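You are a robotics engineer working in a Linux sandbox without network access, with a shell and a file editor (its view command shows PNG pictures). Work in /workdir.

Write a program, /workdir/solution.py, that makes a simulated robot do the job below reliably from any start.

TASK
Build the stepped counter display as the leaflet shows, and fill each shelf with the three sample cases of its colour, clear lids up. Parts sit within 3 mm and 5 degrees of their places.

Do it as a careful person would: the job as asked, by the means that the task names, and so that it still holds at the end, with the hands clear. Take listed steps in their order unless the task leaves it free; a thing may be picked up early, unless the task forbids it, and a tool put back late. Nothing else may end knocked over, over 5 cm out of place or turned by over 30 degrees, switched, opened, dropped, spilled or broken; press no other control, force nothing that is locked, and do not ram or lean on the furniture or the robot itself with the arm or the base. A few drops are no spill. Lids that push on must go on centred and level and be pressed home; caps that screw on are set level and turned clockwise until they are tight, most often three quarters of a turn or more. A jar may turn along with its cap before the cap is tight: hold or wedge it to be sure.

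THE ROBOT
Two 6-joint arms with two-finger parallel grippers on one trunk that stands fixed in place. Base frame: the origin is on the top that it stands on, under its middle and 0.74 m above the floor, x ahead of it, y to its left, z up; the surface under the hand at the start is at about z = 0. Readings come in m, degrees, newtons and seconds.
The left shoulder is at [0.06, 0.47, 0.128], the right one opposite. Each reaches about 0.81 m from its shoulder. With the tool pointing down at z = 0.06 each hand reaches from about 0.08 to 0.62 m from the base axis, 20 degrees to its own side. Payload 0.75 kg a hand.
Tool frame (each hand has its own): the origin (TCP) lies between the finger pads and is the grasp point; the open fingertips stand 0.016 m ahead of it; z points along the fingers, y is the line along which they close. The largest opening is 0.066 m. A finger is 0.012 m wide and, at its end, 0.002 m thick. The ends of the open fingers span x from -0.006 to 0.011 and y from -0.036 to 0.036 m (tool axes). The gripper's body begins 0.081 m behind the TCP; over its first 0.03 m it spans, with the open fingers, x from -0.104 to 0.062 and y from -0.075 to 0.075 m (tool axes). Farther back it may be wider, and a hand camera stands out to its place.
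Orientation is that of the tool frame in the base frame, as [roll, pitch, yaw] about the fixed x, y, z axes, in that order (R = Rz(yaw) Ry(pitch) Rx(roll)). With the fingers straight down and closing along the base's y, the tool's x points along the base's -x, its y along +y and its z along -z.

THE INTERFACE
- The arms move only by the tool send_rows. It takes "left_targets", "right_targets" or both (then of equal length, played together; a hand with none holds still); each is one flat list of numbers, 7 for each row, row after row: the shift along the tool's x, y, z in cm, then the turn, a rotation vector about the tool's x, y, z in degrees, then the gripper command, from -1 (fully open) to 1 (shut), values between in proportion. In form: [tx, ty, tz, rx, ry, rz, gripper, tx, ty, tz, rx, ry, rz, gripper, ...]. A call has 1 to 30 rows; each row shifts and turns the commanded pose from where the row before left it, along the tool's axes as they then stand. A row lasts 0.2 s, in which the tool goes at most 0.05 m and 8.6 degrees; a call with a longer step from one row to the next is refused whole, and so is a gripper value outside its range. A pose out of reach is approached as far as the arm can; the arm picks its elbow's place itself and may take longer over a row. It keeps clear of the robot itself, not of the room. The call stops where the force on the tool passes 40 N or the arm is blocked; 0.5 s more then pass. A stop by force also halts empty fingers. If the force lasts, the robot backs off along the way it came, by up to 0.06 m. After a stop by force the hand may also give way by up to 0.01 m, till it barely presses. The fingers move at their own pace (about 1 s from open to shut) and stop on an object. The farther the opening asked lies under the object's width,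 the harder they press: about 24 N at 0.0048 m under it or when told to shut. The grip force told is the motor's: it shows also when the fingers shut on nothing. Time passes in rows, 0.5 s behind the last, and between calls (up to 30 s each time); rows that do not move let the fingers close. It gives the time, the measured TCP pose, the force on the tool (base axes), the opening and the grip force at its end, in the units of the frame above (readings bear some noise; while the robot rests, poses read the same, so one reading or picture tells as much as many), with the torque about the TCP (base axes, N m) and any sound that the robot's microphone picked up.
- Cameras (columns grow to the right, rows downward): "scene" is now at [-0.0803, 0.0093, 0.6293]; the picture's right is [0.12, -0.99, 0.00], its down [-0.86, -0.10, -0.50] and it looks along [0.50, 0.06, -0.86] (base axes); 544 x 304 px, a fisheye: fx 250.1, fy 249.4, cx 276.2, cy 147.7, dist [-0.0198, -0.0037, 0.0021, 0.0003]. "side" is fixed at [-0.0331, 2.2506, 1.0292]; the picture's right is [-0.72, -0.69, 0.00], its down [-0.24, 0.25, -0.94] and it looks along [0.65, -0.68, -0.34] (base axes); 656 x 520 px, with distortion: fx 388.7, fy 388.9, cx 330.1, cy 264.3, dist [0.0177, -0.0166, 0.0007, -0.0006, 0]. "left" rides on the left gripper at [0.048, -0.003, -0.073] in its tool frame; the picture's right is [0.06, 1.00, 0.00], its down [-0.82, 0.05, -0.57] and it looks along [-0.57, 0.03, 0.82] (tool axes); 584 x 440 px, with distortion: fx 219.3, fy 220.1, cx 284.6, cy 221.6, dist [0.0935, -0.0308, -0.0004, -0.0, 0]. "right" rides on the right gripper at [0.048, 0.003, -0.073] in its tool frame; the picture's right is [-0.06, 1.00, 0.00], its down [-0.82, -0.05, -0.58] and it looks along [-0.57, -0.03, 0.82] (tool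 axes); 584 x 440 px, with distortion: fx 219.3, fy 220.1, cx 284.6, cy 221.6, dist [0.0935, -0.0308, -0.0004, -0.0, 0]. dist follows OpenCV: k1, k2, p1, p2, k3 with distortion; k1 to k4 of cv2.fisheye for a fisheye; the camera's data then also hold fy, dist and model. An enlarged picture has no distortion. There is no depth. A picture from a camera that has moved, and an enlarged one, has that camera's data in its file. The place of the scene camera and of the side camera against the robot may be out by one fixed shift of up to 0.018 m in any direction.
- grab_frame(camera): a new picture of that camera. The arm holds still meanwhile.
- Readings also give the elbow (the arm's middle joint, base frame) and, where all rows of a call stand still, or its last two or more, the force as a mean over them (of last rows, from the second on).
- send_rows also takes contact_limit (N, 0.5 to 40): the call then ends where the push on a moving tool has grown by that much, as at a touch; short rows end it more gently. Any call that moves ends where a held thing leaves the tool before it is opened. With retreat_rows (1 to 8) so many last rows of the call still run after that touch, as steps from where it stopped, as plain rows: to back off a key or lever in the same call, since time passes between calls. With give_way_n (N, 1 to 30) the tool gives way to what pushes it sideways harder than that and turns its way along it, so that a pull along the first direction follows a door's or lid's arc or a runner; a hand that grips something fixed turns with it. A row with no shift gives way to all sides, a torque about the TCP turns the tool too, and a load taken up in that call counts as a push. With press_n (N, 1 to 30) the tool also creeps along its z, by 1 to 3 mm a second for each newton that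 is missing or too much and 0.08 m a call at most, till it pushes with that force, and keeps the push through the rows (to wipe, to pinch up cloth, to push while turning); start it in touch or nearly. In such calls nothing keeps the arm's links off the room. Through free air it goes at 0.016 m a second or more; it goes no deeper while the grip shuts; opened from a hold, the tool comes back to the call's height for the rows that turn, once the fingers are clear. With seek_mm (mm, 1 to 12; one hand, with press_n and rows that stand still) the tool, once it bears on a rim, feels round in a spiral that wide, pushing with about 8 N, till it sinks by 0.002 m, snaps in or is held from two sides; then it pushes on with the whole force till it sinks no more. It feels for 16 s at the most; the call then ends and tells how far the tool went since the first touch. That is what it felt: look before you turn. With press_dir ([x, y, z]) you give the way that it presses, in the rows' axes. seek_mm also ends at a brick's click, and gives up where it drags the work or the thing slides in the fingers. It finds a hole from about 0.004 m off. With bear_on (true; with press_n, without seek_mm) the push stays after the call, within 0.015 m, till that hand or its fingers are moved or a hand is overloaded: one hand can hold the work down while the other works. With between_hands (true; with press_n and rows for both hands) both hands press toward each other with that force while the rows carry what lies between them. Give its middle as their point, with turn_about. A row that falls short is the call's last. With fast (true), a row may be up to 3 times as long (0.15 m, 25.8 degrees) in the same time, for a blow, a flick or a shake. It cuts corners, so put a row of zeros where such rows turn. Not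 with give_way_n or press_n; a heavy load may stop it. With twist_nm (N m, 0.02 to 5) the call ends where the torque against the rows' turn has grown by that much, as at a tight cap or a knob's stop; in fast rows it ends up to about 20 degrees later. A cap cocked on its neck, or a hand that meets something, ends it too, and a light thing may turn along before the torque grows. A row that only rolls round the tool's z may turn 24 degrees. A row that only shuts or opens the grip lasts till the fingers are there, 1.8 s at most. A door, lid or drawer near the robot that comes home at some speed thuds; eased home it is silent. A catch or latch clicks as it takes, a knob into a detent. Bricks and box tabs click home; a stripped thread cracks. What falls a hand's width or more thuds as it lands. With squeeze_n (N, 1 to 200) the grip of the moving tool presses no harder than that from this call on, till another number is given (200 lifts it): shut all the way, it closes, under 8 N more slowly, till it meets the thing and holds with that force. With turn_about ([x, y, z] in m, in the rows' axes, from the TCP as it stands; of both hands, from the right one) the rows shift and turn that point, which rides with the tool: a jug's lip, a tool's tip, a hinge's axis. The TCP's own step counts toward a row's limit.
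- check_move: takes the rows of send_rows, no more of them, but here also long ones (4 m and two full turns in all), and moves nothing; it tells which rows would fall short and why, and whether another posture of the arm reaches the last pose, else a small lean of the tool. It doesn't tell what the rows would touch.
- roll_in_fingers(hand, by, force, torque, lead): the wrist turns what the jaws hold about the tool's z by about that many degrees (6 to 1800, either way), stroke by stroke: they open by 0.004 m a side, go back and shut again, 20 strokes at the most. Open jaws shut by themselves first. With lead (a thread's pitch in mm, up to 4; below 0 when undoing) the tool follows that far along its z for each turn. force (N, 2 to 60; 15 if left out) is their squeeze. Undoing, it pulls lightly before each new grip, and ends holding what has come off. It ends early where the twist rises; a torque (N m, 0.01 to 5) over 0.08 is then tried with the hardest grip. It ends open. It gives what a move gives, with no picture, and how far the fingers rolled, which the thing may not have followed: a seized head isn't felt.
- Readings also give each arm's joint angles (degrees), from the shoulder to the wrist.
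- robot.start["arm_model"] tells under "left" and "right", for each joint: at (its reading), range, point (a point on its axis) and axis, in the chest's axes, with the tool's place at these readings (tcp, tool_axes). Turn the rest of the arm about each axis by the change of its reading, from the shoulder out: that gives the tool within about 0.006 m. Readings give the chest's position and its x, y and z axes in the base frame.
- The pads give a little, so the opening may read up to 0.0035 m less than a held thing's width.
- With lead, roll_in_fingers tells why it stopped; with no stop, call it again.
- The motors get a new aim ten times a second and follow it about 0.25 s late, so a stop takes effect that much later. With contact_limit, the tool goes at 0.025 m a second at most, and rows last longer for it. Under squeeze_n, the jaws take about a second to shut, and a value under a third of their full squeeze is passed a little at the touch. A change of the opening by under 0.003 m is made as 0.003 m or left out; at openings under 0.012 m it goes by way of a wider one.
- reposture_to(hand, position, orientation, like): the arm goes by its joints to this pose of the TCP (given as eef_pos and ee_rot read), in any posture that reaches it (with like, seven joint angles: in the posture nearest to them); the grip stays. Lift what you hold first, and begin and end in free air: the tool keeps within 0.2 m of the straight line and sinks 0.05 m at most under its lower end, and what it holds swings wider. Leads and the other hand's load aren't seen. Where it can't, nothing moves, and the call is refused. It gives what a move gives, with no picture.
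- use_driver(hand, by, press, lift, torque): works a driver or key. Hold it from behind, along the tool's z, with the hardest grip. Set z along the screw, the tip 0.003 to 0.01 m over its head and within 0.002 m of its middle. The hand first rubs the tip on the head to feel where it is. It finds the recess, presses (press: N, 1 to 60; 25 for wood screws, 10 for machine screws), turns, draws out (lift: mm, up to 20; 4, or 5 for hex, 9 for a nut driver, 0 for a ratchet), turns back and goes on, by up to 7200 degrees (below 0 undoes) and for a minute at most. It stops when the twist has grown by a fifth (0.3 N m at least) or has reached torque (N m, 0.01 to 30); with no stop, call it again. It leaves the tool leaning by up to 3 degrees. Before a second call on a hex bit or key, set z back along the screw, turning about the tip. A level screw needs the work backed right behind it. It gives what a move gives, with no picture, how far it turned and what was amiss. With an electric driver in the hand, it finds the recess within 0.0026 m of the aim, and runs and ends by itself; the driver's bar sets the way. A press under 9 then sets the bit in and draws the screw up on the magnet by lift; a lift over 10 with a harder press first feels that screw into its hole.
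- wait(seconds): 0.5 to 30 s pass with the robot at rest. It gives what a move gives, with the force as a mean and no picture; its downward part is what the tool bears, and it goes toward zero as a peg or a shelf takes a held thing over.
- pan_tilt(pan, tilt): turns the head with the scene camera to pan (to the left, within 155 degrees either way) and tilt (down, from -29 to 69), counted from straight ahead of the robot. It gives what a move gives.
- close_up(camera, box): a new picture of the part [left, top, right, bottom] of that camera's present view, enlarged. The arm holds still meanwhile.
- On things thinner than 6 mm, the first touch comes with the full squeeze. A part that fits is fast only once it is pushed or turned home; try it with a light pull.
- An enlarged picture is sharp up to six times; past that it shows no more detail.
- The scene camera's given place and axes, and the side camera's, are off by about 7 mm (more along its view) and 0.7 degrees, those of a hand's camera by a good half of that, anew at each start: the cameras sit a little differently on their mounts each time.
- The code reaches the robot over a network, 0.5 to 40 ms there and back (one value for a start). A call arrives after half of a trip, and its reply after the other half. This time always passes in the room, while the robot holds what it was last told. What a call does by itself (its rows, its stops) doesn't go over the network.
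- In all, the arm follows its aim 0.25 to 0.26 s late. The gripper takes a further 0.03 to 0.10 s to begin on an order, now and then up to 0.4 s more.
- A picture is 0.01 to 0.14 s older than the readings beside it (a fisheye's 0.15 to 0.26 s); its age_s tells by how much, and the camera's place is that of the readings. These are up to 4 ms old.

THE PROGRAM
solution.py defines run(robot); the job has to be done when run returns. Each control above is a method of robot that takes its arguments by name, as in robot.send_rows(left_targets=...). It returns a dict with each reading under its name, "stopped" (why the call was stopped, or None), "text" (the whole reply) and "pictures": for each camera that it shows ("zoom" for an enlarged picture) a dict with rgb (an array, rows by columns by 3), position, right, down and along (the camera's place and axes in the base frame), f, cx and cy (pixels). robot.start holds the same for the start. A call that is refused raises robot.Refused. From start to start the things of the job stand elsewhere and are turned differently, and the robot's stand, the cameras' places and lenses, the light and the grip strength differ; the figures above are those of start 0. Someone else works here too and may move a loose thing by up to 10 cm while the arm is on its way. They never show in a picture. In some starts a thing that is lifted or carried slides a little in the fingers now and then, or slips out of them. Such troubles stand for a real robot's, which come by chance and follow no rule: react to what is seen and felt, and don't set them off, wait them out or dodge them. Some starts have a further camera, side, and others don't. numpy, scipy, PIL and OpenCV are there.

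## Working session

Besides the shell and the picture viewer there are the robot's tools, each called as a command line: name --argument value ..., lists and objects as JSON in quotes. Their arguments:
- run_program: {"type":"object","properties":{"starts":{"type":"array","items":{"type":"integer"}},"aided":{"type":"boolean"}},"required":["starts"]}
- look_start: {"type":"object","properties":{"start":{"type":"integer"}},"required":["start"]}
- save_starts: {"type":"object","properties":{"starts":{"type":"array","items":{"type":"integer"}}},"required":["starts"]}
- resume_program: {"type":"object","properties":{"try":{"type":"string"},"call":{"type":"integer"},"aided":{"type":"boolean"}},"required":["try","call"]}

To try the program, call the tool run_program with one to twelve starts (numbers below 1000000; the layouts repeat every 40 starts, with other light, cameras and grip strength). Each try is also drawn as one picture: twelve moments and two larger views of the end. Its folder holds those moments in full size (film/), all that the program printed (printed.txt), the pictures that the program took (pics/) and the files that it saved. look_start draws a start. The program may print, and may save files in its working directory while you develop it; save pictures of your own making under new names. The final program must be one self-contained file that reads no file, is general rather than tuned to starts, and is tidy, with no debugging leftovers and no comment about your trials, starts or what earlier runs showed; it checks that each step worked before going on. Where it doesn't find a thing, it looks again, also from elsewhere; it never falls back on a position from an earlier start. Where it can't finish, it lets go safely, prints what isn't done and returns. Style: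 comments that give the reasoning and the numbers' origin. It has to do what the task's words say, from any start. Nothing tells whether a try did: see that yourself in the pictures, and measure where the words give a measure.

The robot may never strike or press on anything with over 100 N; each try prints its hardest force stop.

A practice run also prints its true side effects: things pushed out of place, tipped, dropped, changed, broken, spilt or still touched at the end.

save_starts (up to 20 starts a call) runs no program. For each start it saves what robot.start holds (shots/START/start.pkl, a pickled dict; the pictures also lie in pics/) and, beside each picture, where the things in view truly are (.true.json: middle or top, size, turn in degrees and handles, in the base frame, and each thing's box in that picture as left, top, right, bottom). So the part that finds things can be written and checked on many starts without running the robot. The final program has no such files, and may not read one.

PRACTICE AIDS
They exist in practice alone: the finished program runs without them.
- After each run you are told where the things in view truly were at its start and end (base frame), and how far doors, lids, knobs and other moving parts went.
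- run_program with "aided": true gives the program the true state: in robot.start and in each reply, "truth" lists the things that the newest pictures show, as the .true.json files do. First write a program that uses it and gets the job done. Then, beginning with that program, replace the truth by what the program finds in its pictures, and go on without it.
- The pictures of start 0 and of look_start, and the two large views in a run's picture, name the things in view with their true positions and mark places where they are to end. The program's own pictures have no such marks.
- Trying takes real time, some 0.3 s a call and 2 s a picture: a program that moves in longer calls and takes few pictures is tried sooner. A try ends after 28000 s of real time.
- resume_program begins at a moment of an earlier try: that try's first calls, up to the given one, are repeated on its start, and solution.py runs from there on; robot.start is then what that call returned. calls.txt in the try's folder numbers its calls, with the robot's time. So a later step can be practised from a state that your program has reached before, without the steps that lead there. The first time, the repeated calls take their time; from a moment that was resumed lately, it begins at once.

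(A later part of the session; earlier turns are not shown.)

View /workdir/dev/v/t.png

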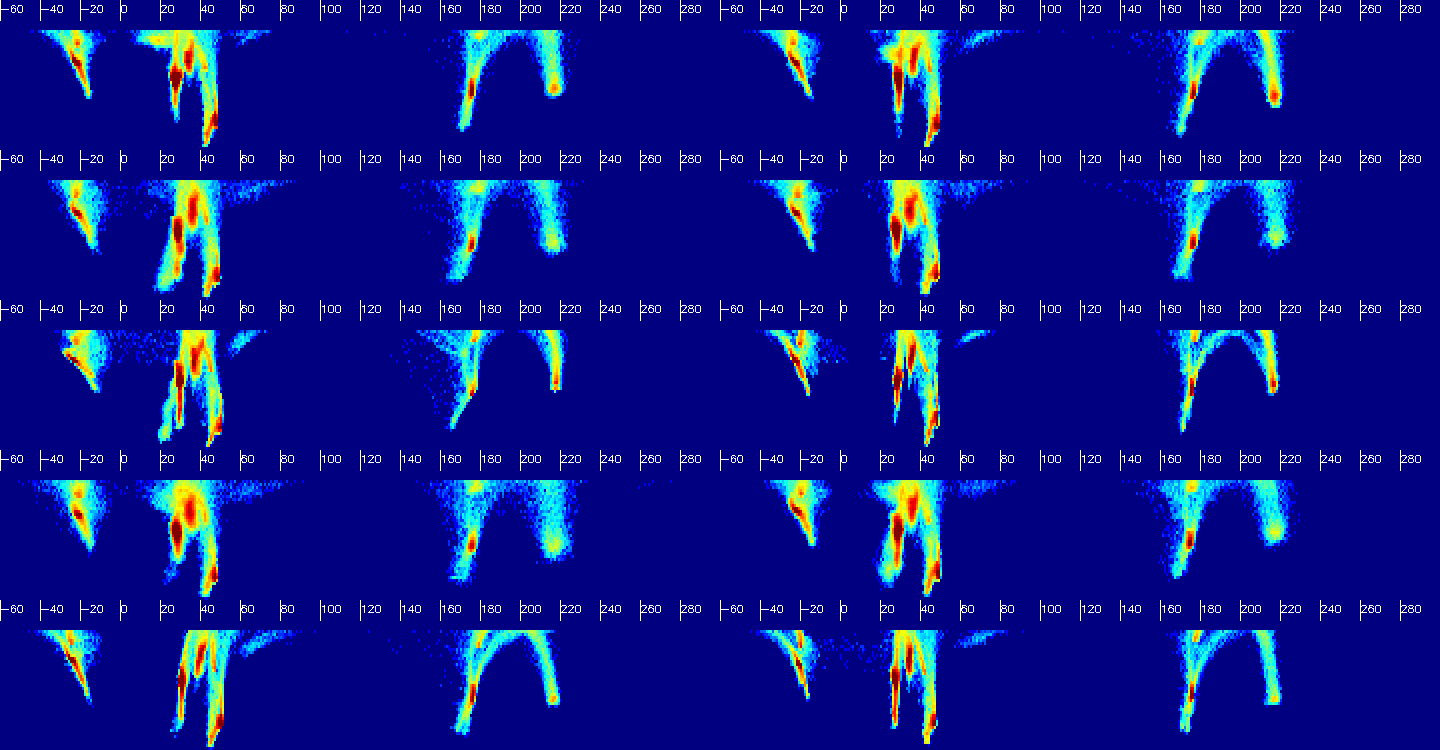

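```bash
cd /workdir && ls && ls src dev runs && cat src/a_geom.py src/b_chain.py
```

```text
dev
pics
runs
shots
solution.py
src
start0
dev:
__pycache__
calib.py
cams.pkl
dv.py
easel.pkl
ex.py
ex2.py
kin.py
kin0.py
mock.py
mosaic.py
plot.py
pshapes.py
rect.py
sheet.py
sheet2.py
t1.py
t2.py
t3.py
t4.py
t5.pkl
t5.py
t6.py
t7.py
t8.py
t9.py
tile.py
v

runs:
002_start1
003_start0
005_start0
006_start0
007_start0
008_start0
009_start0
009_start1
009_start2
009_start3
009_start4
009_start5
009_start6
009_start7
009_start8
009_start9
010_start0
011_start0
012_start0
013_start0
014_start0
015_start5
016_start8
016_start9
017_start8
017_start9
018_start9
019_start9
020_start9
021_start9

src:
__pycache__
a_geom.py
b_chain.py
c_vision.py
from itertools import product

import cv2
import numpy as np
from scipy.ndimage import gaussian_filter1d
from scipy.spatial import ConvexHull
from scipy.spatial.transform import Rotation

MM = 0.001
DEG = np.pi / 180
UP = np.array([0.0, 0.0, 1.0])


# ------------------------------------------------------------------ poses (4 x 4 matrices, metres)

def pose(at=(0, 0, 0), turn=None):
    T = np.eye(4)
    T[:3, 3] = at
    if turn is not None:
        T[:3, :3] = turn
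    return T


def rot(axis, degrees):
    c, s = np.cos(degrees * DEG), np.sin(degrees * DEG)
    return np.array({'x': [[1, 0, 0], [0, c, -s], [0, s, c]],
                     'y': [[c, 0, s], [0, 1, 0], [-s, 0, c]],
                     'z': [[c, -s, 0], [s, c, 0], [0, 0, 1]]}[axis], float)


def flat(x, y, z, yaw):
    """The pose of a thing that stands level."""
    return pose((x, y, z), rot('z', yaw))


def inv(T):
    return pose(-T[:3, :3].T @ T[:3, 3], T[:3, :3].T)


def carry(T, points):
    return np.asarray(points, float) @ T[:3, :3].T + T[:3, 3]


def from_step(step):
    return pose(step[:3], Rotation.from_rotvec(step[3:]).as_matrix())


def to_step(T):
    return np.r_[T[:3, 3], Rotation.from_matrix(T[:3, :3]).as_rotvec()]


def shifted(T, by):
    return pose(T[:3, 3] + by, T[:3, :3])


def yaw_of(T):
    return np.arctan2(T[1, 0], T[0, 0]) / DEG


def tilt_of(T):
    return np.arccos(np.clip(T[2, 2], -1, 1)) / DEG


def wrap(degrees, period=360):
    return (degrees + period / 2) % period - period / 2


def norm(v):
    return np.linalg.norm(v, axis=-1)


def unit(v):
    v = np.asarray(v, float)
    return v / np.maximum(norm(v), 1e-12)[..., None]


def gap(A, B):
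    """Distance in mm and angle in degrees between two poses."""
    step = to_step(inv(A) @ B)
    return norm(step[:3]) / MM, norm(step[3:]) / DEG


def spread(xyz_mm, turn_degrees):
    """Standard deviations of a pose along and about its own axes."""
    return np.r_[np.broadcast_to(xyz_mm, 3) * MM, np.broadcast_to(turn_degrees, 3) * DEG] + 1e-7
from a_geom import *


# ------------------------------------------------------------------ an arm's joints

DOWN = rot('y', 180)  # the tool's axes with the fingers straight down
TIP = np.array([2.5, 0, 16]) * MM  # middle of the fingertips in the tool frame


def grasp(tip, heading, lean):
    """The tool's pose with its fingertips at tip (mm), leaning toward the heading and closing across it.

    With a positive lean the hand's camera hangs under the fingers, with a negative one it stands above them.
    """
    turn = rot('z', heading) @ rot('y', -lean) @ DOWN
    return pose(np.array(tip) * MM - turn @ TIP, turn)


class Chain:
    """Waist, shoulder, elbow, forearm roll, wrist pitch, wrist roll (degrees); lengths from robot.start['arm_model']."""
    UPPER, FORE, HAND = np.array([0.05955, 0, 0.3]), 0.3, 0.1998
    CRANK = np.arctan2(UPPER[0], UPPER[2]) / DEG  # the elbow's angle when the arm is straight
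    # Inside the joints' ranges, and away from the straight elbow and the straight wrist, where control is poor.
    LOW, HIGH = np.array([-120, -90, 22, -150, 12, -172]), np.array([120, 68, 165, 150, 123, 172])

    def __init__(self, side):
        self.shoulder = np.array([0.06, 0.47 * side, 0.128])

    def links(self, q):
        """The poses of the upper arm, the forearm, the wrist and the tool."""
        upper = pose(self.shoulder, rot('z', q[0]) @ rot('y', q[1]))
        fore = upper @ pose(self.UPPER, rot('y', q[2]))
        wrist = fore @ pose((0, 0, self.FORE), rot('z', q[3]) @ rot('y', q[4]))
        return upper, fore, wrist, wrist @ pose((0, 0, self.HAND), rot('z', q[5]))

    def tool(self, q):
        return self.links(q)[3]

    def joints(self, T):
        """The angles that bring the tool to T, or as near as the arm's length lets it."""
        wrist = T[:3, 3] - T[:3, 2] * self.HAND - self.shoulder
        upper = norm(self.UPPER)
        cosine = np.clip((wrist @ wrist - upper ** 2 - self.FORE ** 2) / (2 * upper * self.FORE), -1, 1)
        bend = np.arccos(cosine)
        slope = np.arctan2(norm(wrist[:2]), wrist[2]) - np.arctan2(self.FORE * np.sin(bend), upper + self.FORE * cosine)
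        waist = np.arctan2(wrist[1], wrist[0])
        M = (rot('z', waist / DEG) @ rot('y', (slope + bend) / DEG)).T @ T[:3, :3]
        return np.array([waist, slope - self.CRANK * DEG, bend + self.CRANK * DEG, np.arctan2(M[1, 2], M[0, 2]),
                         np.arccos(np.clip(M[2, 2], -1, 1)), np.arctan2(M[2, 1], -M[2, 0])]) / DEG

    def slack(self, q):
        """How many degrees the nearest joint has left."""
        return min((q - self.LOW).min(), (self.HIGH - q).min())
```

```bash
cd /workdir && cat src/c_vision.py && cat dev/pshapes.py
```

```text
from a_geom import *


# ------------------------------------------------------------------ fitting edge models to pictures

# Weights on red, green and blue that sum to zero: grey gives 0, the named colour a large value.
TINT = {'wood': np.array([1, 0, -1]), 'pink': np.array([1, -1, 0]),
        'teal': np.array([-1, 0.7, 0.3]), 'yellow': np.array([0.5, 0.5, -1])}


class Shape:
    """The edges that a camera can find on a thing, and convex solids that hide what is behind. Given in mm.

    An edge may name the side on which the thing's colour shows stronger (a lit top face against a side
    face or the background). That tells apart edges which run close together.
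    """

    def __init__(self):
        self.edges, self.rich_side = np.zeros((0, 2, 3)), np.zeros((0, 3))
        self.solids = []

    def line(self, a, b, rich=(0, 0, 0)):
        self.edges = np.r_[self.edges, np.array([[a, b]], float) * MM]
        self.rich_side = np.r_[self.rich_side, [unit(rich)]]

    def ring(self, half_x, half_y, z, rich=None, radius=0.0, at=(0, 0)):
        """A level rectangle; a rounded corner is drawn as three chords. rich: 'in', 'out' or 'up'."""
        points = []
        for k, (sx, sy) in enumerate([(1, 1), (-1, 1), (-1, -1), (1, -1)]):
            for a in (np.array([0, 30, 60, 90]) + 90 * k) * DEG if radius else [0]:
                points.append([at[0] + sx * (half_x - radius) + radius * np.cos(a),
                               at[1] + sy * (half_y - radius) + radius * np.sin(a), z])
        for a, b in zip(np.array(points), np.roll(points, -1, 0)):
            inward = np.cross(UP, b - a)
            self.line(a, b, {'in': inward, 'out': -inward, 'up': UP, None: 0 * UP}[rich])

    def posts(self, half_x, half_y, low, high, at=(0, 0)):
        for sx in (-1, 1):
            for sy in (-1, 1):
                x, y = at[0] + sx * half_x, at[1] + sy * half_y
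                self.line((x, y, low), (x, y, high))

    def box(self, xs, ys, zs):
        self.hull([(x, y, z) for x in xs for y in ys for z in zs])

    def hull(self, points):
        points = np.array(points, float) * MM
        planes = np.unique(ConvexHull(points).equations.round(7), axis=0)
        self.solids.append((planes, points))


class Body:
    """A thing, a hand or a camera: its pose on its parent (None: in the base frame), and its shape."""

    def __init__(self, name, shape=None, local=None, parent=None, colour=None):
        self.name, self.shape, self.parent, self.colour = name, shape, parent, colour
        self.local = np.eye(4) if local is None else local

    @property
    def T(self):
        return self.local if self.parent is None else self.parent.T @ self.local

    def put(self, T, parent=None):
        self.parent = parent
        self.local = T if parent is None else inv(parent.T) @ T

    def rides_on(self, other):
        return self is other or (self.parent is not None and self.parent.rides_on(other))


class View:
    """A picture without distortion, and the camera that took it (x right, y down, z along)."""

    def __init__(self, picture, camera, white=(1, 1, 1)):
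        self.camera = camera
        self.rgb = (picture['rgb'] / np.asarray(white)).astype(np.float32)
        self.f, self.centre = picture['f'], np.array([picture['cx'], picture['cy']])
        self.size = np.array(self.rgb.shape[1::-1])
        # In the logarithm a shadow changes no edge's contrast; the 20 keeps the grain of dark places down.
        self.log = np.log(self.rgb + 20)
        self.maps = None

    def project(self, points):
        local = carry(inv(self.camera.T), points)
        return local[..., :2] / np.maximum(local[..., 2:], 1e-4) * self.f + self.centre

    def rays(self, pixels):
        xy = (np.asarray(pixels, float) - self.centre) / self.f
        return np.concatenate([xy, np.ones_like(xy[..., :1])], -1) @ self.camera.T[:3, :3].T

    def sample(self, image, pixels):
        pixels = pixels.astype(np.float32)
        return cv2.remap(image, pixels[..., 0], pixels[..., 1], cv2.INTER_LINEAR, borderMode=cv2.BORDER_REPLICATE)

    def edge_maps(self):
        """For 12 directions, at half size: how clearly (0 to 1) an edge of that direction passes near each pixel."""
        if self.maps is None:
            soft = cv2.GaussianBlur(self.log, (0, 0), 1.3)
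            gx, gy = cv2.Sobel(soft, -1, 1, 0) / 8, cv2.Sobel(soft, -1, 0, 1) / 8
            a, b = (cv2.GaussianBlur(m.sum(2), (0, 0), 1.2) for m in (gx * gx - gy * gy, 2 * gx * gy))
            size, angle = np.hypot(a, b) ** 0.5, np.arctan2(b, a)
            size /= size + 0.02 + cv2.GaussianBlur(size, (0, 0), 6)
            self.maps = [cv2.GaussianBlur((size * np.exp(8 * (np.cos(angle - k * np.pi / 6) - 1))).astype(np.float32),
                                          (0, 0), 1.5)[::2, ::2] for k in range(12)]
        return self.maps


def hidden(points, eye, bodies, margin=0.0):
    """Which of the points one of the bodies hides from the eye."""
    blocked = np.zeros(len(points), bool)
    for body in bodies:
        back = inv(body.T)
        start = carry(back, points)
        way = carry(back, eye) - start
        for planes, _ in body.shape.solids:
            # The solids count as 0.15 mm smaller, so that none hides its own edges.
            outside = start @ planes[:, :3].T + planes[:, 3] + 0.15 * MM - margin
            rate = way @ planes[:, :3].T
            cross = -outside / np.where(np.abs(rate) < 1e-9, 1e-9, rate)
            enter = np.where(rate <= -1e-9, cross, 0).max(1).clip(0)
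            leave = np.where(rate > -1e-9, cross, 1).min(1)
            blocked |= enter < leave
    return blocked


class Pieces:
    """The short pieces of one body's edges that a view should show."""
    LENGTH = 16  # pixels

    def __init__(self, view, body, blockers, border=4):
        self.view, self.body = view, body
        eye = view.camera.T
        ends = carry(body.T, body.shape.edges)
        along = np.linspace(0, 1, 9)[:, None]
        probes = ends[:, None, 0] * (1 - along) + ends[:, None, 1] * along
        depth = carry(inv(eye), probes)[..., 2].clip(0.04).min(1)
        count = np.ceil(norm(ends[:, 1] - ends[:, 0]) * view.f / depth / self.LENGTH).astype(int).clip(1, 60)
        self.edge = np.repeat(np.arange(len(count)), count)
        self.part = np.concatenate([(np.arange(n) + 0.5) / n for n in count])
        self.share = 1 / count[self.edge]
        self.place(body.shape.edges)
        points, reach = carry(body.T, self.points), self.half @ body.T[:3, :3].T
        pixels = view.project(points)
        keep = (carry(inv(eye), points)[:, 2] > 0.02) & (pixels > border).all(1) & (pixels < view.size - border).all(1)
        keep &= norm(view.project(points + reach) - pixels) > 1.5
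        for side in (-0.7, 0.7):
            keep[keep] = ~hidden((points + side * reach)[keep], eye[:3, 3], blockers)
        self.edge, self.part, self.share = self.edge[keep], self.part[keep], self.share[keep]
        self.place(body.shape.edges)

    def place(self, edges):
        a, b = edges[self.edge, 0], edges[self.edge, 1]
        self.points, self.half = a + (b - a) * self.part[:, None], (b - a) * self.share[:, None] / 2

    def pixels(self):
        return self.view.project(carry(self.body.T, self.points))

    def aim(self):
        self.origin = self.pixels()
        self.reach = self.view.project(carry(self.body.T, self.points + self.half)) - self.origin
        self.normal = unit(self.reach)[:, ::-1] * [1, -1]

    def scan(self, width):
        """Finds the steps of colour across each piece, to a fraction of a pixel."""
        self.aim()
        across = np.arange(-width - 4, width + 5)
        line = self.origin[:, None] + self.normal[:, None] * across[:, None]
        profile = np.mean([self.view.sample(self.view.log, line + t * self.reach[:, None])
                           for t in np.linspace(-0.8, 0.8, 9)], 0)
        step = norm(gaussian_filter1d(profile, 1.0, axis=1, order=1))
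        before, here, after = step[:, 2:-4], step[:, 3:-3], step[:, 4:-2]
        self.offsets = across[3:-3] + 0.5 * (before - after) / np.minimum(before - 2 * here + after, -1e-9)
        # A crisp edge stands out from its flanks; the soft edge of a shadow does not.
        crisp = here - 0.5 * np.minimum(step[:, :-6], step[:, 6:])
        peak = (here >= before) & (here > after)
        self.clarity = np.where(peak, crisp ** 2 / (crisp ** 2 + 0.014 ** 2), 0)
        self.offsets = np.where(peak, self.offsets, 1e3)
        if self.body.colour:
            rich = self.body.shape.rich_side[self.edge] * MM
            side = ((self.view.project(carry(self.body.T, self.points + rich)) - self.origin) * self.normal).sum(1)
            rise = gaussian_filter1d(np.exp(profile) @ TINT[self.body.colour], 1.0, axis=1, order=1)[:, 3:-3]
            self.clarity[rise * side[:, None] < -1e-3] *= 0.15
        self.length = np.minimum(2 * norm(self.reach) / self.LENGTH, 1)

    def match(self, tolerance):
        """For each piece the way to the likeliest step, and how much that counts."""
        miss = self.offsets - ((self.pixels() - self.origin) * self.normal).sum(1)[:, None]
        merit = self.clarity * np.exp(-0.5 * (miss / tolerance) ** 2)
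        best = (np.arange(len(miss)), merit.argmax(1))
        return np.where(merit[best] > 1e-4, miss[best], 0), merit[best] * self.length

    def slopes(self, free):
        """How the pieces move in the picture with each free pose: pieces x 2 x (6 for each pose)."""
        eye = self.view.camera.T
        points = carry(self.body.T, self.points)
        x, y, z = carry(inv(eye), points).T
        lens = np.stack([np.c_[1 / z, 0 * z, -x / z ** 2], np.c_[0 * z, 1 / z, -y / z ** 2]], 1) * self.view.f
        lens = lens @ eye[:3, :3].T
        slopes = np.zeros((len(points), 2, 6 * len(free)))
        for k, node in enumerate(free):
            sign = self.body.rides_on(node) - self.view.camera.rides_on(node)
            if sign:
                shift = sign * lens @ node.T[:3, :3]
                slopes[..., 6 * k:6 * k + 3] = shift
                slopes[..., 6 * k + 3:6 * k + 6] = np.cross(carry(inv(node.T), points)[:, None], shift)
        return slopes


class Fit:
    """Moves the free bodies till the edges of the given ones lie on the edges in the views.

    sights: (view, bodies) pairs. free: {body: spread of its pose as it is believed now}.
    """
    NOISE = 1.0  # pixels; more than the grain gives, as the errors along an edge are not independent

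    def __init__(self, sights, free, blockers):
        self.sights, self.free, self.blockers = sights, list(free), blockers
        self.believed = self.state()
        self.weight = np.concatenate([free[node] for node in self.free]) ** -2.0
        self.pieces, self.covariance = [], np.diag(1 / self.weight)

    def state(self):
        return [node.local for node in self.free]

    def restore(self, state):
        for node, local in zip(self.free, state):
            node.local = local

    def drift(self):
        return np.concatenate([to_step(inv(a) @ b) for a, b in zip(self.believed, self.state())])

    def cut(self, sights, border=4):
        pieces = [Pieces(view, body, self.blockers, border) for view, bodies in sights for body in bodies]
        return [p for p in pieces if len(p.points)]

    def solve(self, rows, misses, weights):
        normal = np.diag(self.weight)
        pull = -self.weight * self.drift()
        for row, miss, weight in zip(rows, misses, weights):
            normal += (row.T * weight) @ row
            pull += (row.T * weight) @ miss
        self.covariance = np.linalg.inv(normal)
        step = (self.covariance @ pull).reshape(-1, 6)
        self.restore([local @ from_step(s) for local, s in zip(self.state(), step)])

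    def refine(self, stages=((8, 3.5), (5, 1.8), (3, 1.0)), sights=None):
        for width, tolerance in stages:
            self.pieces = self.cut(sights or self.sights)
            for p in self.pieces:
                p.scan(width)
            rows = [np.einsum('ni,nij->nj', p.normal, p.slopes(self.free)) for p in self.pieces]
            for _ in range(5):
                found = [p.match(tolerance) for p in self.pieces]
                self.solve(rows, [m for m, _ in found], [w / (self.NOISE * tolerance) ** 2 for _, w in found])
        return self

    def tally(self, body=None):
        """How much edge was found where it should be, and how much should be there (in pieces)."""
        pieces = [p for p in self.pieces if body is None or p.body is body]
        return sum(p.match(1.0)[1].sum() for p in pieces), sum(p.length.sum() for p in pieces)

    def quality(self, body=None):
        found, expected = self.tally(body)
        return found / (expected + 3)

    def search(self, view, bodies, radius, turns=(0,), scales=(1,), keep=4):
        """For a first guess that is up to radius pixels off: slides the edges over the picture, refines
        the best few matches and keeps the one that shows the most edge."""
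        pieces = self.cut([(view, bodies)], border=-radius // 2)
        if not pieces:
            return self
        for p in pieces:
            p.aim()
        pixels, normals, reach = (np.concatenate([getattr(p, a) for p in pieces]) for a in ('origin', 'normal', 'reach'))
        middle, r = pixels.mean(0), int(radius) // 2
        maps = [np.pad(m, 2 * r + 80) for m in view.edge_maps()]
        guesses = []
        for turn, scale in product(turns, scales):
            moved = (pixels - middle) @ rot('z', turn)[:2, :2].T * scale + middle
            kinds = np.round((np.arctan2(normals[:, 1], normals[:, 0]) / DEG + turn) / 15).astype(int) % 12
            score = np.zeros((2 * r + 1, 2 * r + 1), np.float32)
            for (u, v), kind, length in zip(np.round(moved / 2).astype(int) + r + 80, kinds, norm(reach).clip(0, 8)):
                score += maps[kind][v:v + 2 * r + 1, u:u + 2 * r + 1] * length
            for v, u in zip(*np.nonzero(score == cv2.dilate(score, np.ones((5, 5))))):
                guesses.append((score[v, u], moved + 2 * np.array([u - r, v - r])))
        start, results, tried = self.state(), [], []
        for _, target in sorted(guesses, key=lambda g: -g[0]):
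            if any(norm(target - other).mean() < 4 for other in tried):
                continue
            tried.append(target)
            self.restore(start)
            for _ in range(3):
                rows = np.concatenate([p.slopes(self.free) for p in pieces]).reshape(2 * len(target), -1)
                miss = target - np.concatenate([p.pixels() for p in pieces])
                self.solve([rows], [miss.ravel()], [np.full(miss.size, 2.0 / len(target))])
            self.refine(((12, 5.0), (8, 3.0), (4, 1.3)), [(view, bodies)])
            found, expected = self.tally()
            results.append((found - 0.2 * expected - 0.5 * (self.weight * self.drift() ** 2).sum(), self.state()))
            if len(tried) == keep:
                break
        self.restore(max(results, key=lambda result: result[0])[1])
        return self
import sys; sys.path.insert(0,'/workdir/src')
from c_vision import *
P0=dict(base=8,gy=88,rx=92.3,ry=9.4,rr=6.5,gx=86.4,gw=3.3,fun=2,funz=18.4,top=20.8,px=96,py=103,
 sx=24,sy=100,sh=9.5,slx=9.5,sly=3.5,slc=88,pk=18.15,pky=18.15,pkc=54,pkz=4,
 t0=24,t1=46,t2=68,r0=34,r1=-18,r2=-70,c0=60,c1=8,c2=-44,tw=9,th=10,tc=1.7,tcz=3.7,ft=102,fb=82,fc=-77.3,fw=2.5,fch=1.2,cl=86,ct=3,
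 ch=17.5,cr=5,cb=8,cwall=1.2,ctop=18,lh=17.3,chb=17.5,
 hy=100,hz=75,hr=7,hx=2,by=90,bz0=22,bz1=70.6)
def plinth(p):
    s=Shape(); p=type('P',(),p)
    s.ring(p.px,p.py,0); s.ring(p.px,p.py,p.base,'in'); s.posts(p.px,p.py,0,p.base); s.box((-p.px,p.px),(-p.py,p.py),(0,p.base))
    for y in (-p.gy,p.gy):
        s.ring(p.rx,p.ry,p.base,'out',p.rr,(0,y)); s.ring(p.rx,p.ry,p.top,'in',p.rr,(0,y))
        s.ring(p.gx+p.fun,p.gw+p.fun,p.top,None,0,(0,y)); s.ring(p.gx,p.gw,p.funz,'out',0,(0,y))
        for k in (-1,1):
            s.hull([(x,y+k*w,z) for x in (-88,88) for w,z in [(p.gw,p.base),(p.gw,p.funz),(p.gw+p.fun,p.top),(p.ry,p.top),(p.ry,p.base)]])
            s.hull([(k*x,y+w*m,z) for m in (-1,1) for x,w in [(p.gx+p.fun,p.ry-0.6),(p.rx,p.ry-p.rr+1)] for z in (p.base,p.top)])
    return s
def shelf(p):
    s=Shape(); p=type('P',(),p)
    s.ring(p.sx,p.sy,0,'up'); s.ring(p.sx,p.sy,p.sh,'in'); s.posts(p.sx,p.sy,0,p.sh)
    for y in (-p.slc,p.slc): s.ring(p.slx,p.sly,p.sh,'out',0,(0,y))
    for y in (-p.pkc,0,p.pkc): s.ring(p.pk,p.pky,p.sh,'out',0,(0,y)); s.ring(p.pk,p.pky,p.pkz,'in',0,(0,y))
    s.box((-p.sx,p.sx),(-p.sy,p.sy),(0,p.pkz))
    for k in (-1,1):
        s.box((k*p.pk,k*p.sx),(-p.sy,p.sy),(0,p.sh))
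        s.box((-p.sx,p.sx),(k*p.pky,k*(p.pkc-p.pky)),(0,p.sh)); s.box((-p.sx,p.sx),(k*(p.pkc+p.pky),k*p.sy),(0,p.sh))
    return s
def cheek(p):
    s=Shape(); p=type('P',(),p)
    o=[(-p.cl,0),(p.cl,0)]
    for front,back,c,t in [(p.cl,p.r0,p.c0,p.t0),(p.r0,p.r1,p.c1,p.t1),(p.r1,p.r2,p.c2,p.t2)]:
        tab=[(c+p.tw,t),(c+p.tw,t+p.th-p.tcz),(c+p.tw-p.tc,t+p.th),(c-p.tw+p.tc,t+p.th),(c-p.tw,t+p.th-p.tcz),(c-p.tw,t)]
        o+=[(front,t)]+tab+[(back,t)]
        s.box((-p.cl,front),(-p.ct,p.ct),(0,t)); s.hull([(x,y,z) for x,z in tab for y in (-p.ct,p.ct)])
    a=[(p.r2,p.ft),(p.fc+p.fw+p.fch,p.ft),(p.fc+p.fw,p.ft-3),(p.fc+p.fw,p.fb)]
    b=[(p.fc-p.fw,p.fb),(p.fc-p.fw,p.ft-3),(p.fc-p.fw-p.fch,p.ft),(-p.cl,p.ft)]
    o+=a+b
    s.box((-p.cl,p.r2),(-p.ct,p.ct),(0,p.fb))
    for q in (a+[(p.r2,p.fb)],b+[(-p.cl,p.fb)]): s.hull([(x,y,z) for x,z in q for y in (-p.ct,p.ct)])
    for (x,z),(x2,z2) in zip(o,o[1:]+o[:1]):
        for y in (-p.ct,p.ct): s.line((x,y,z),(x2,y,z2),(0,-y,0) if z==z2 and z>0 else (0,0,0))
        s.line((x,-p.ct,z),(x,p.ct,z))
    return s
def case(p):
    s=Shape(); p=type('P',(),p)
    s.ring(p.chb,p.chb,0,'up',p.cr); s.ring(p.ch,p.ch,p.cb,'in',p.cr); s.ring(p.ch-p.cwall,p.ch-p.cwall,p.cb,'out',p.cr-p.cwall); s.ring(p.lh,p.lh,p.ctop,None,p.cr)
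    c=p.ch-p.cr*0.8
    s.hull([(a*x,b*y,z) for a in (-1,1) for b in (-1,1) for x,y in ((p.ch,c),(c,p.ch)) for z in (0,p.cb)])
    return s
def header(p):
    s=Shape(); p=type('P',(),p)
    r=Shape(); r.ring(p.hy,p.hz/2,0,None,p.hr,(0,p.hz/2)); o=r.edges[:,0,:2]/MM
    for x in (-p.hx,p.hx):
        for q in (o,np.array([(-p.by,p.bz0),(p.by,p.bz0),(p.by,p.bz1),(-p.by,p.bz1)])):
            for a,b in zip(q,np.roll(q,-1,0)): s.line((x,*a),(x,*b))
    s.hull([(x,y,z) for y,z in o[[0,3,4,7,8,11,12,15]] for x in (-p.hx,p.hx)])
    return s
def holder(hx,hy,h):
    s=Shape(); s.box((-hx,hx),(-hy,hy),(0,h)); return s
```

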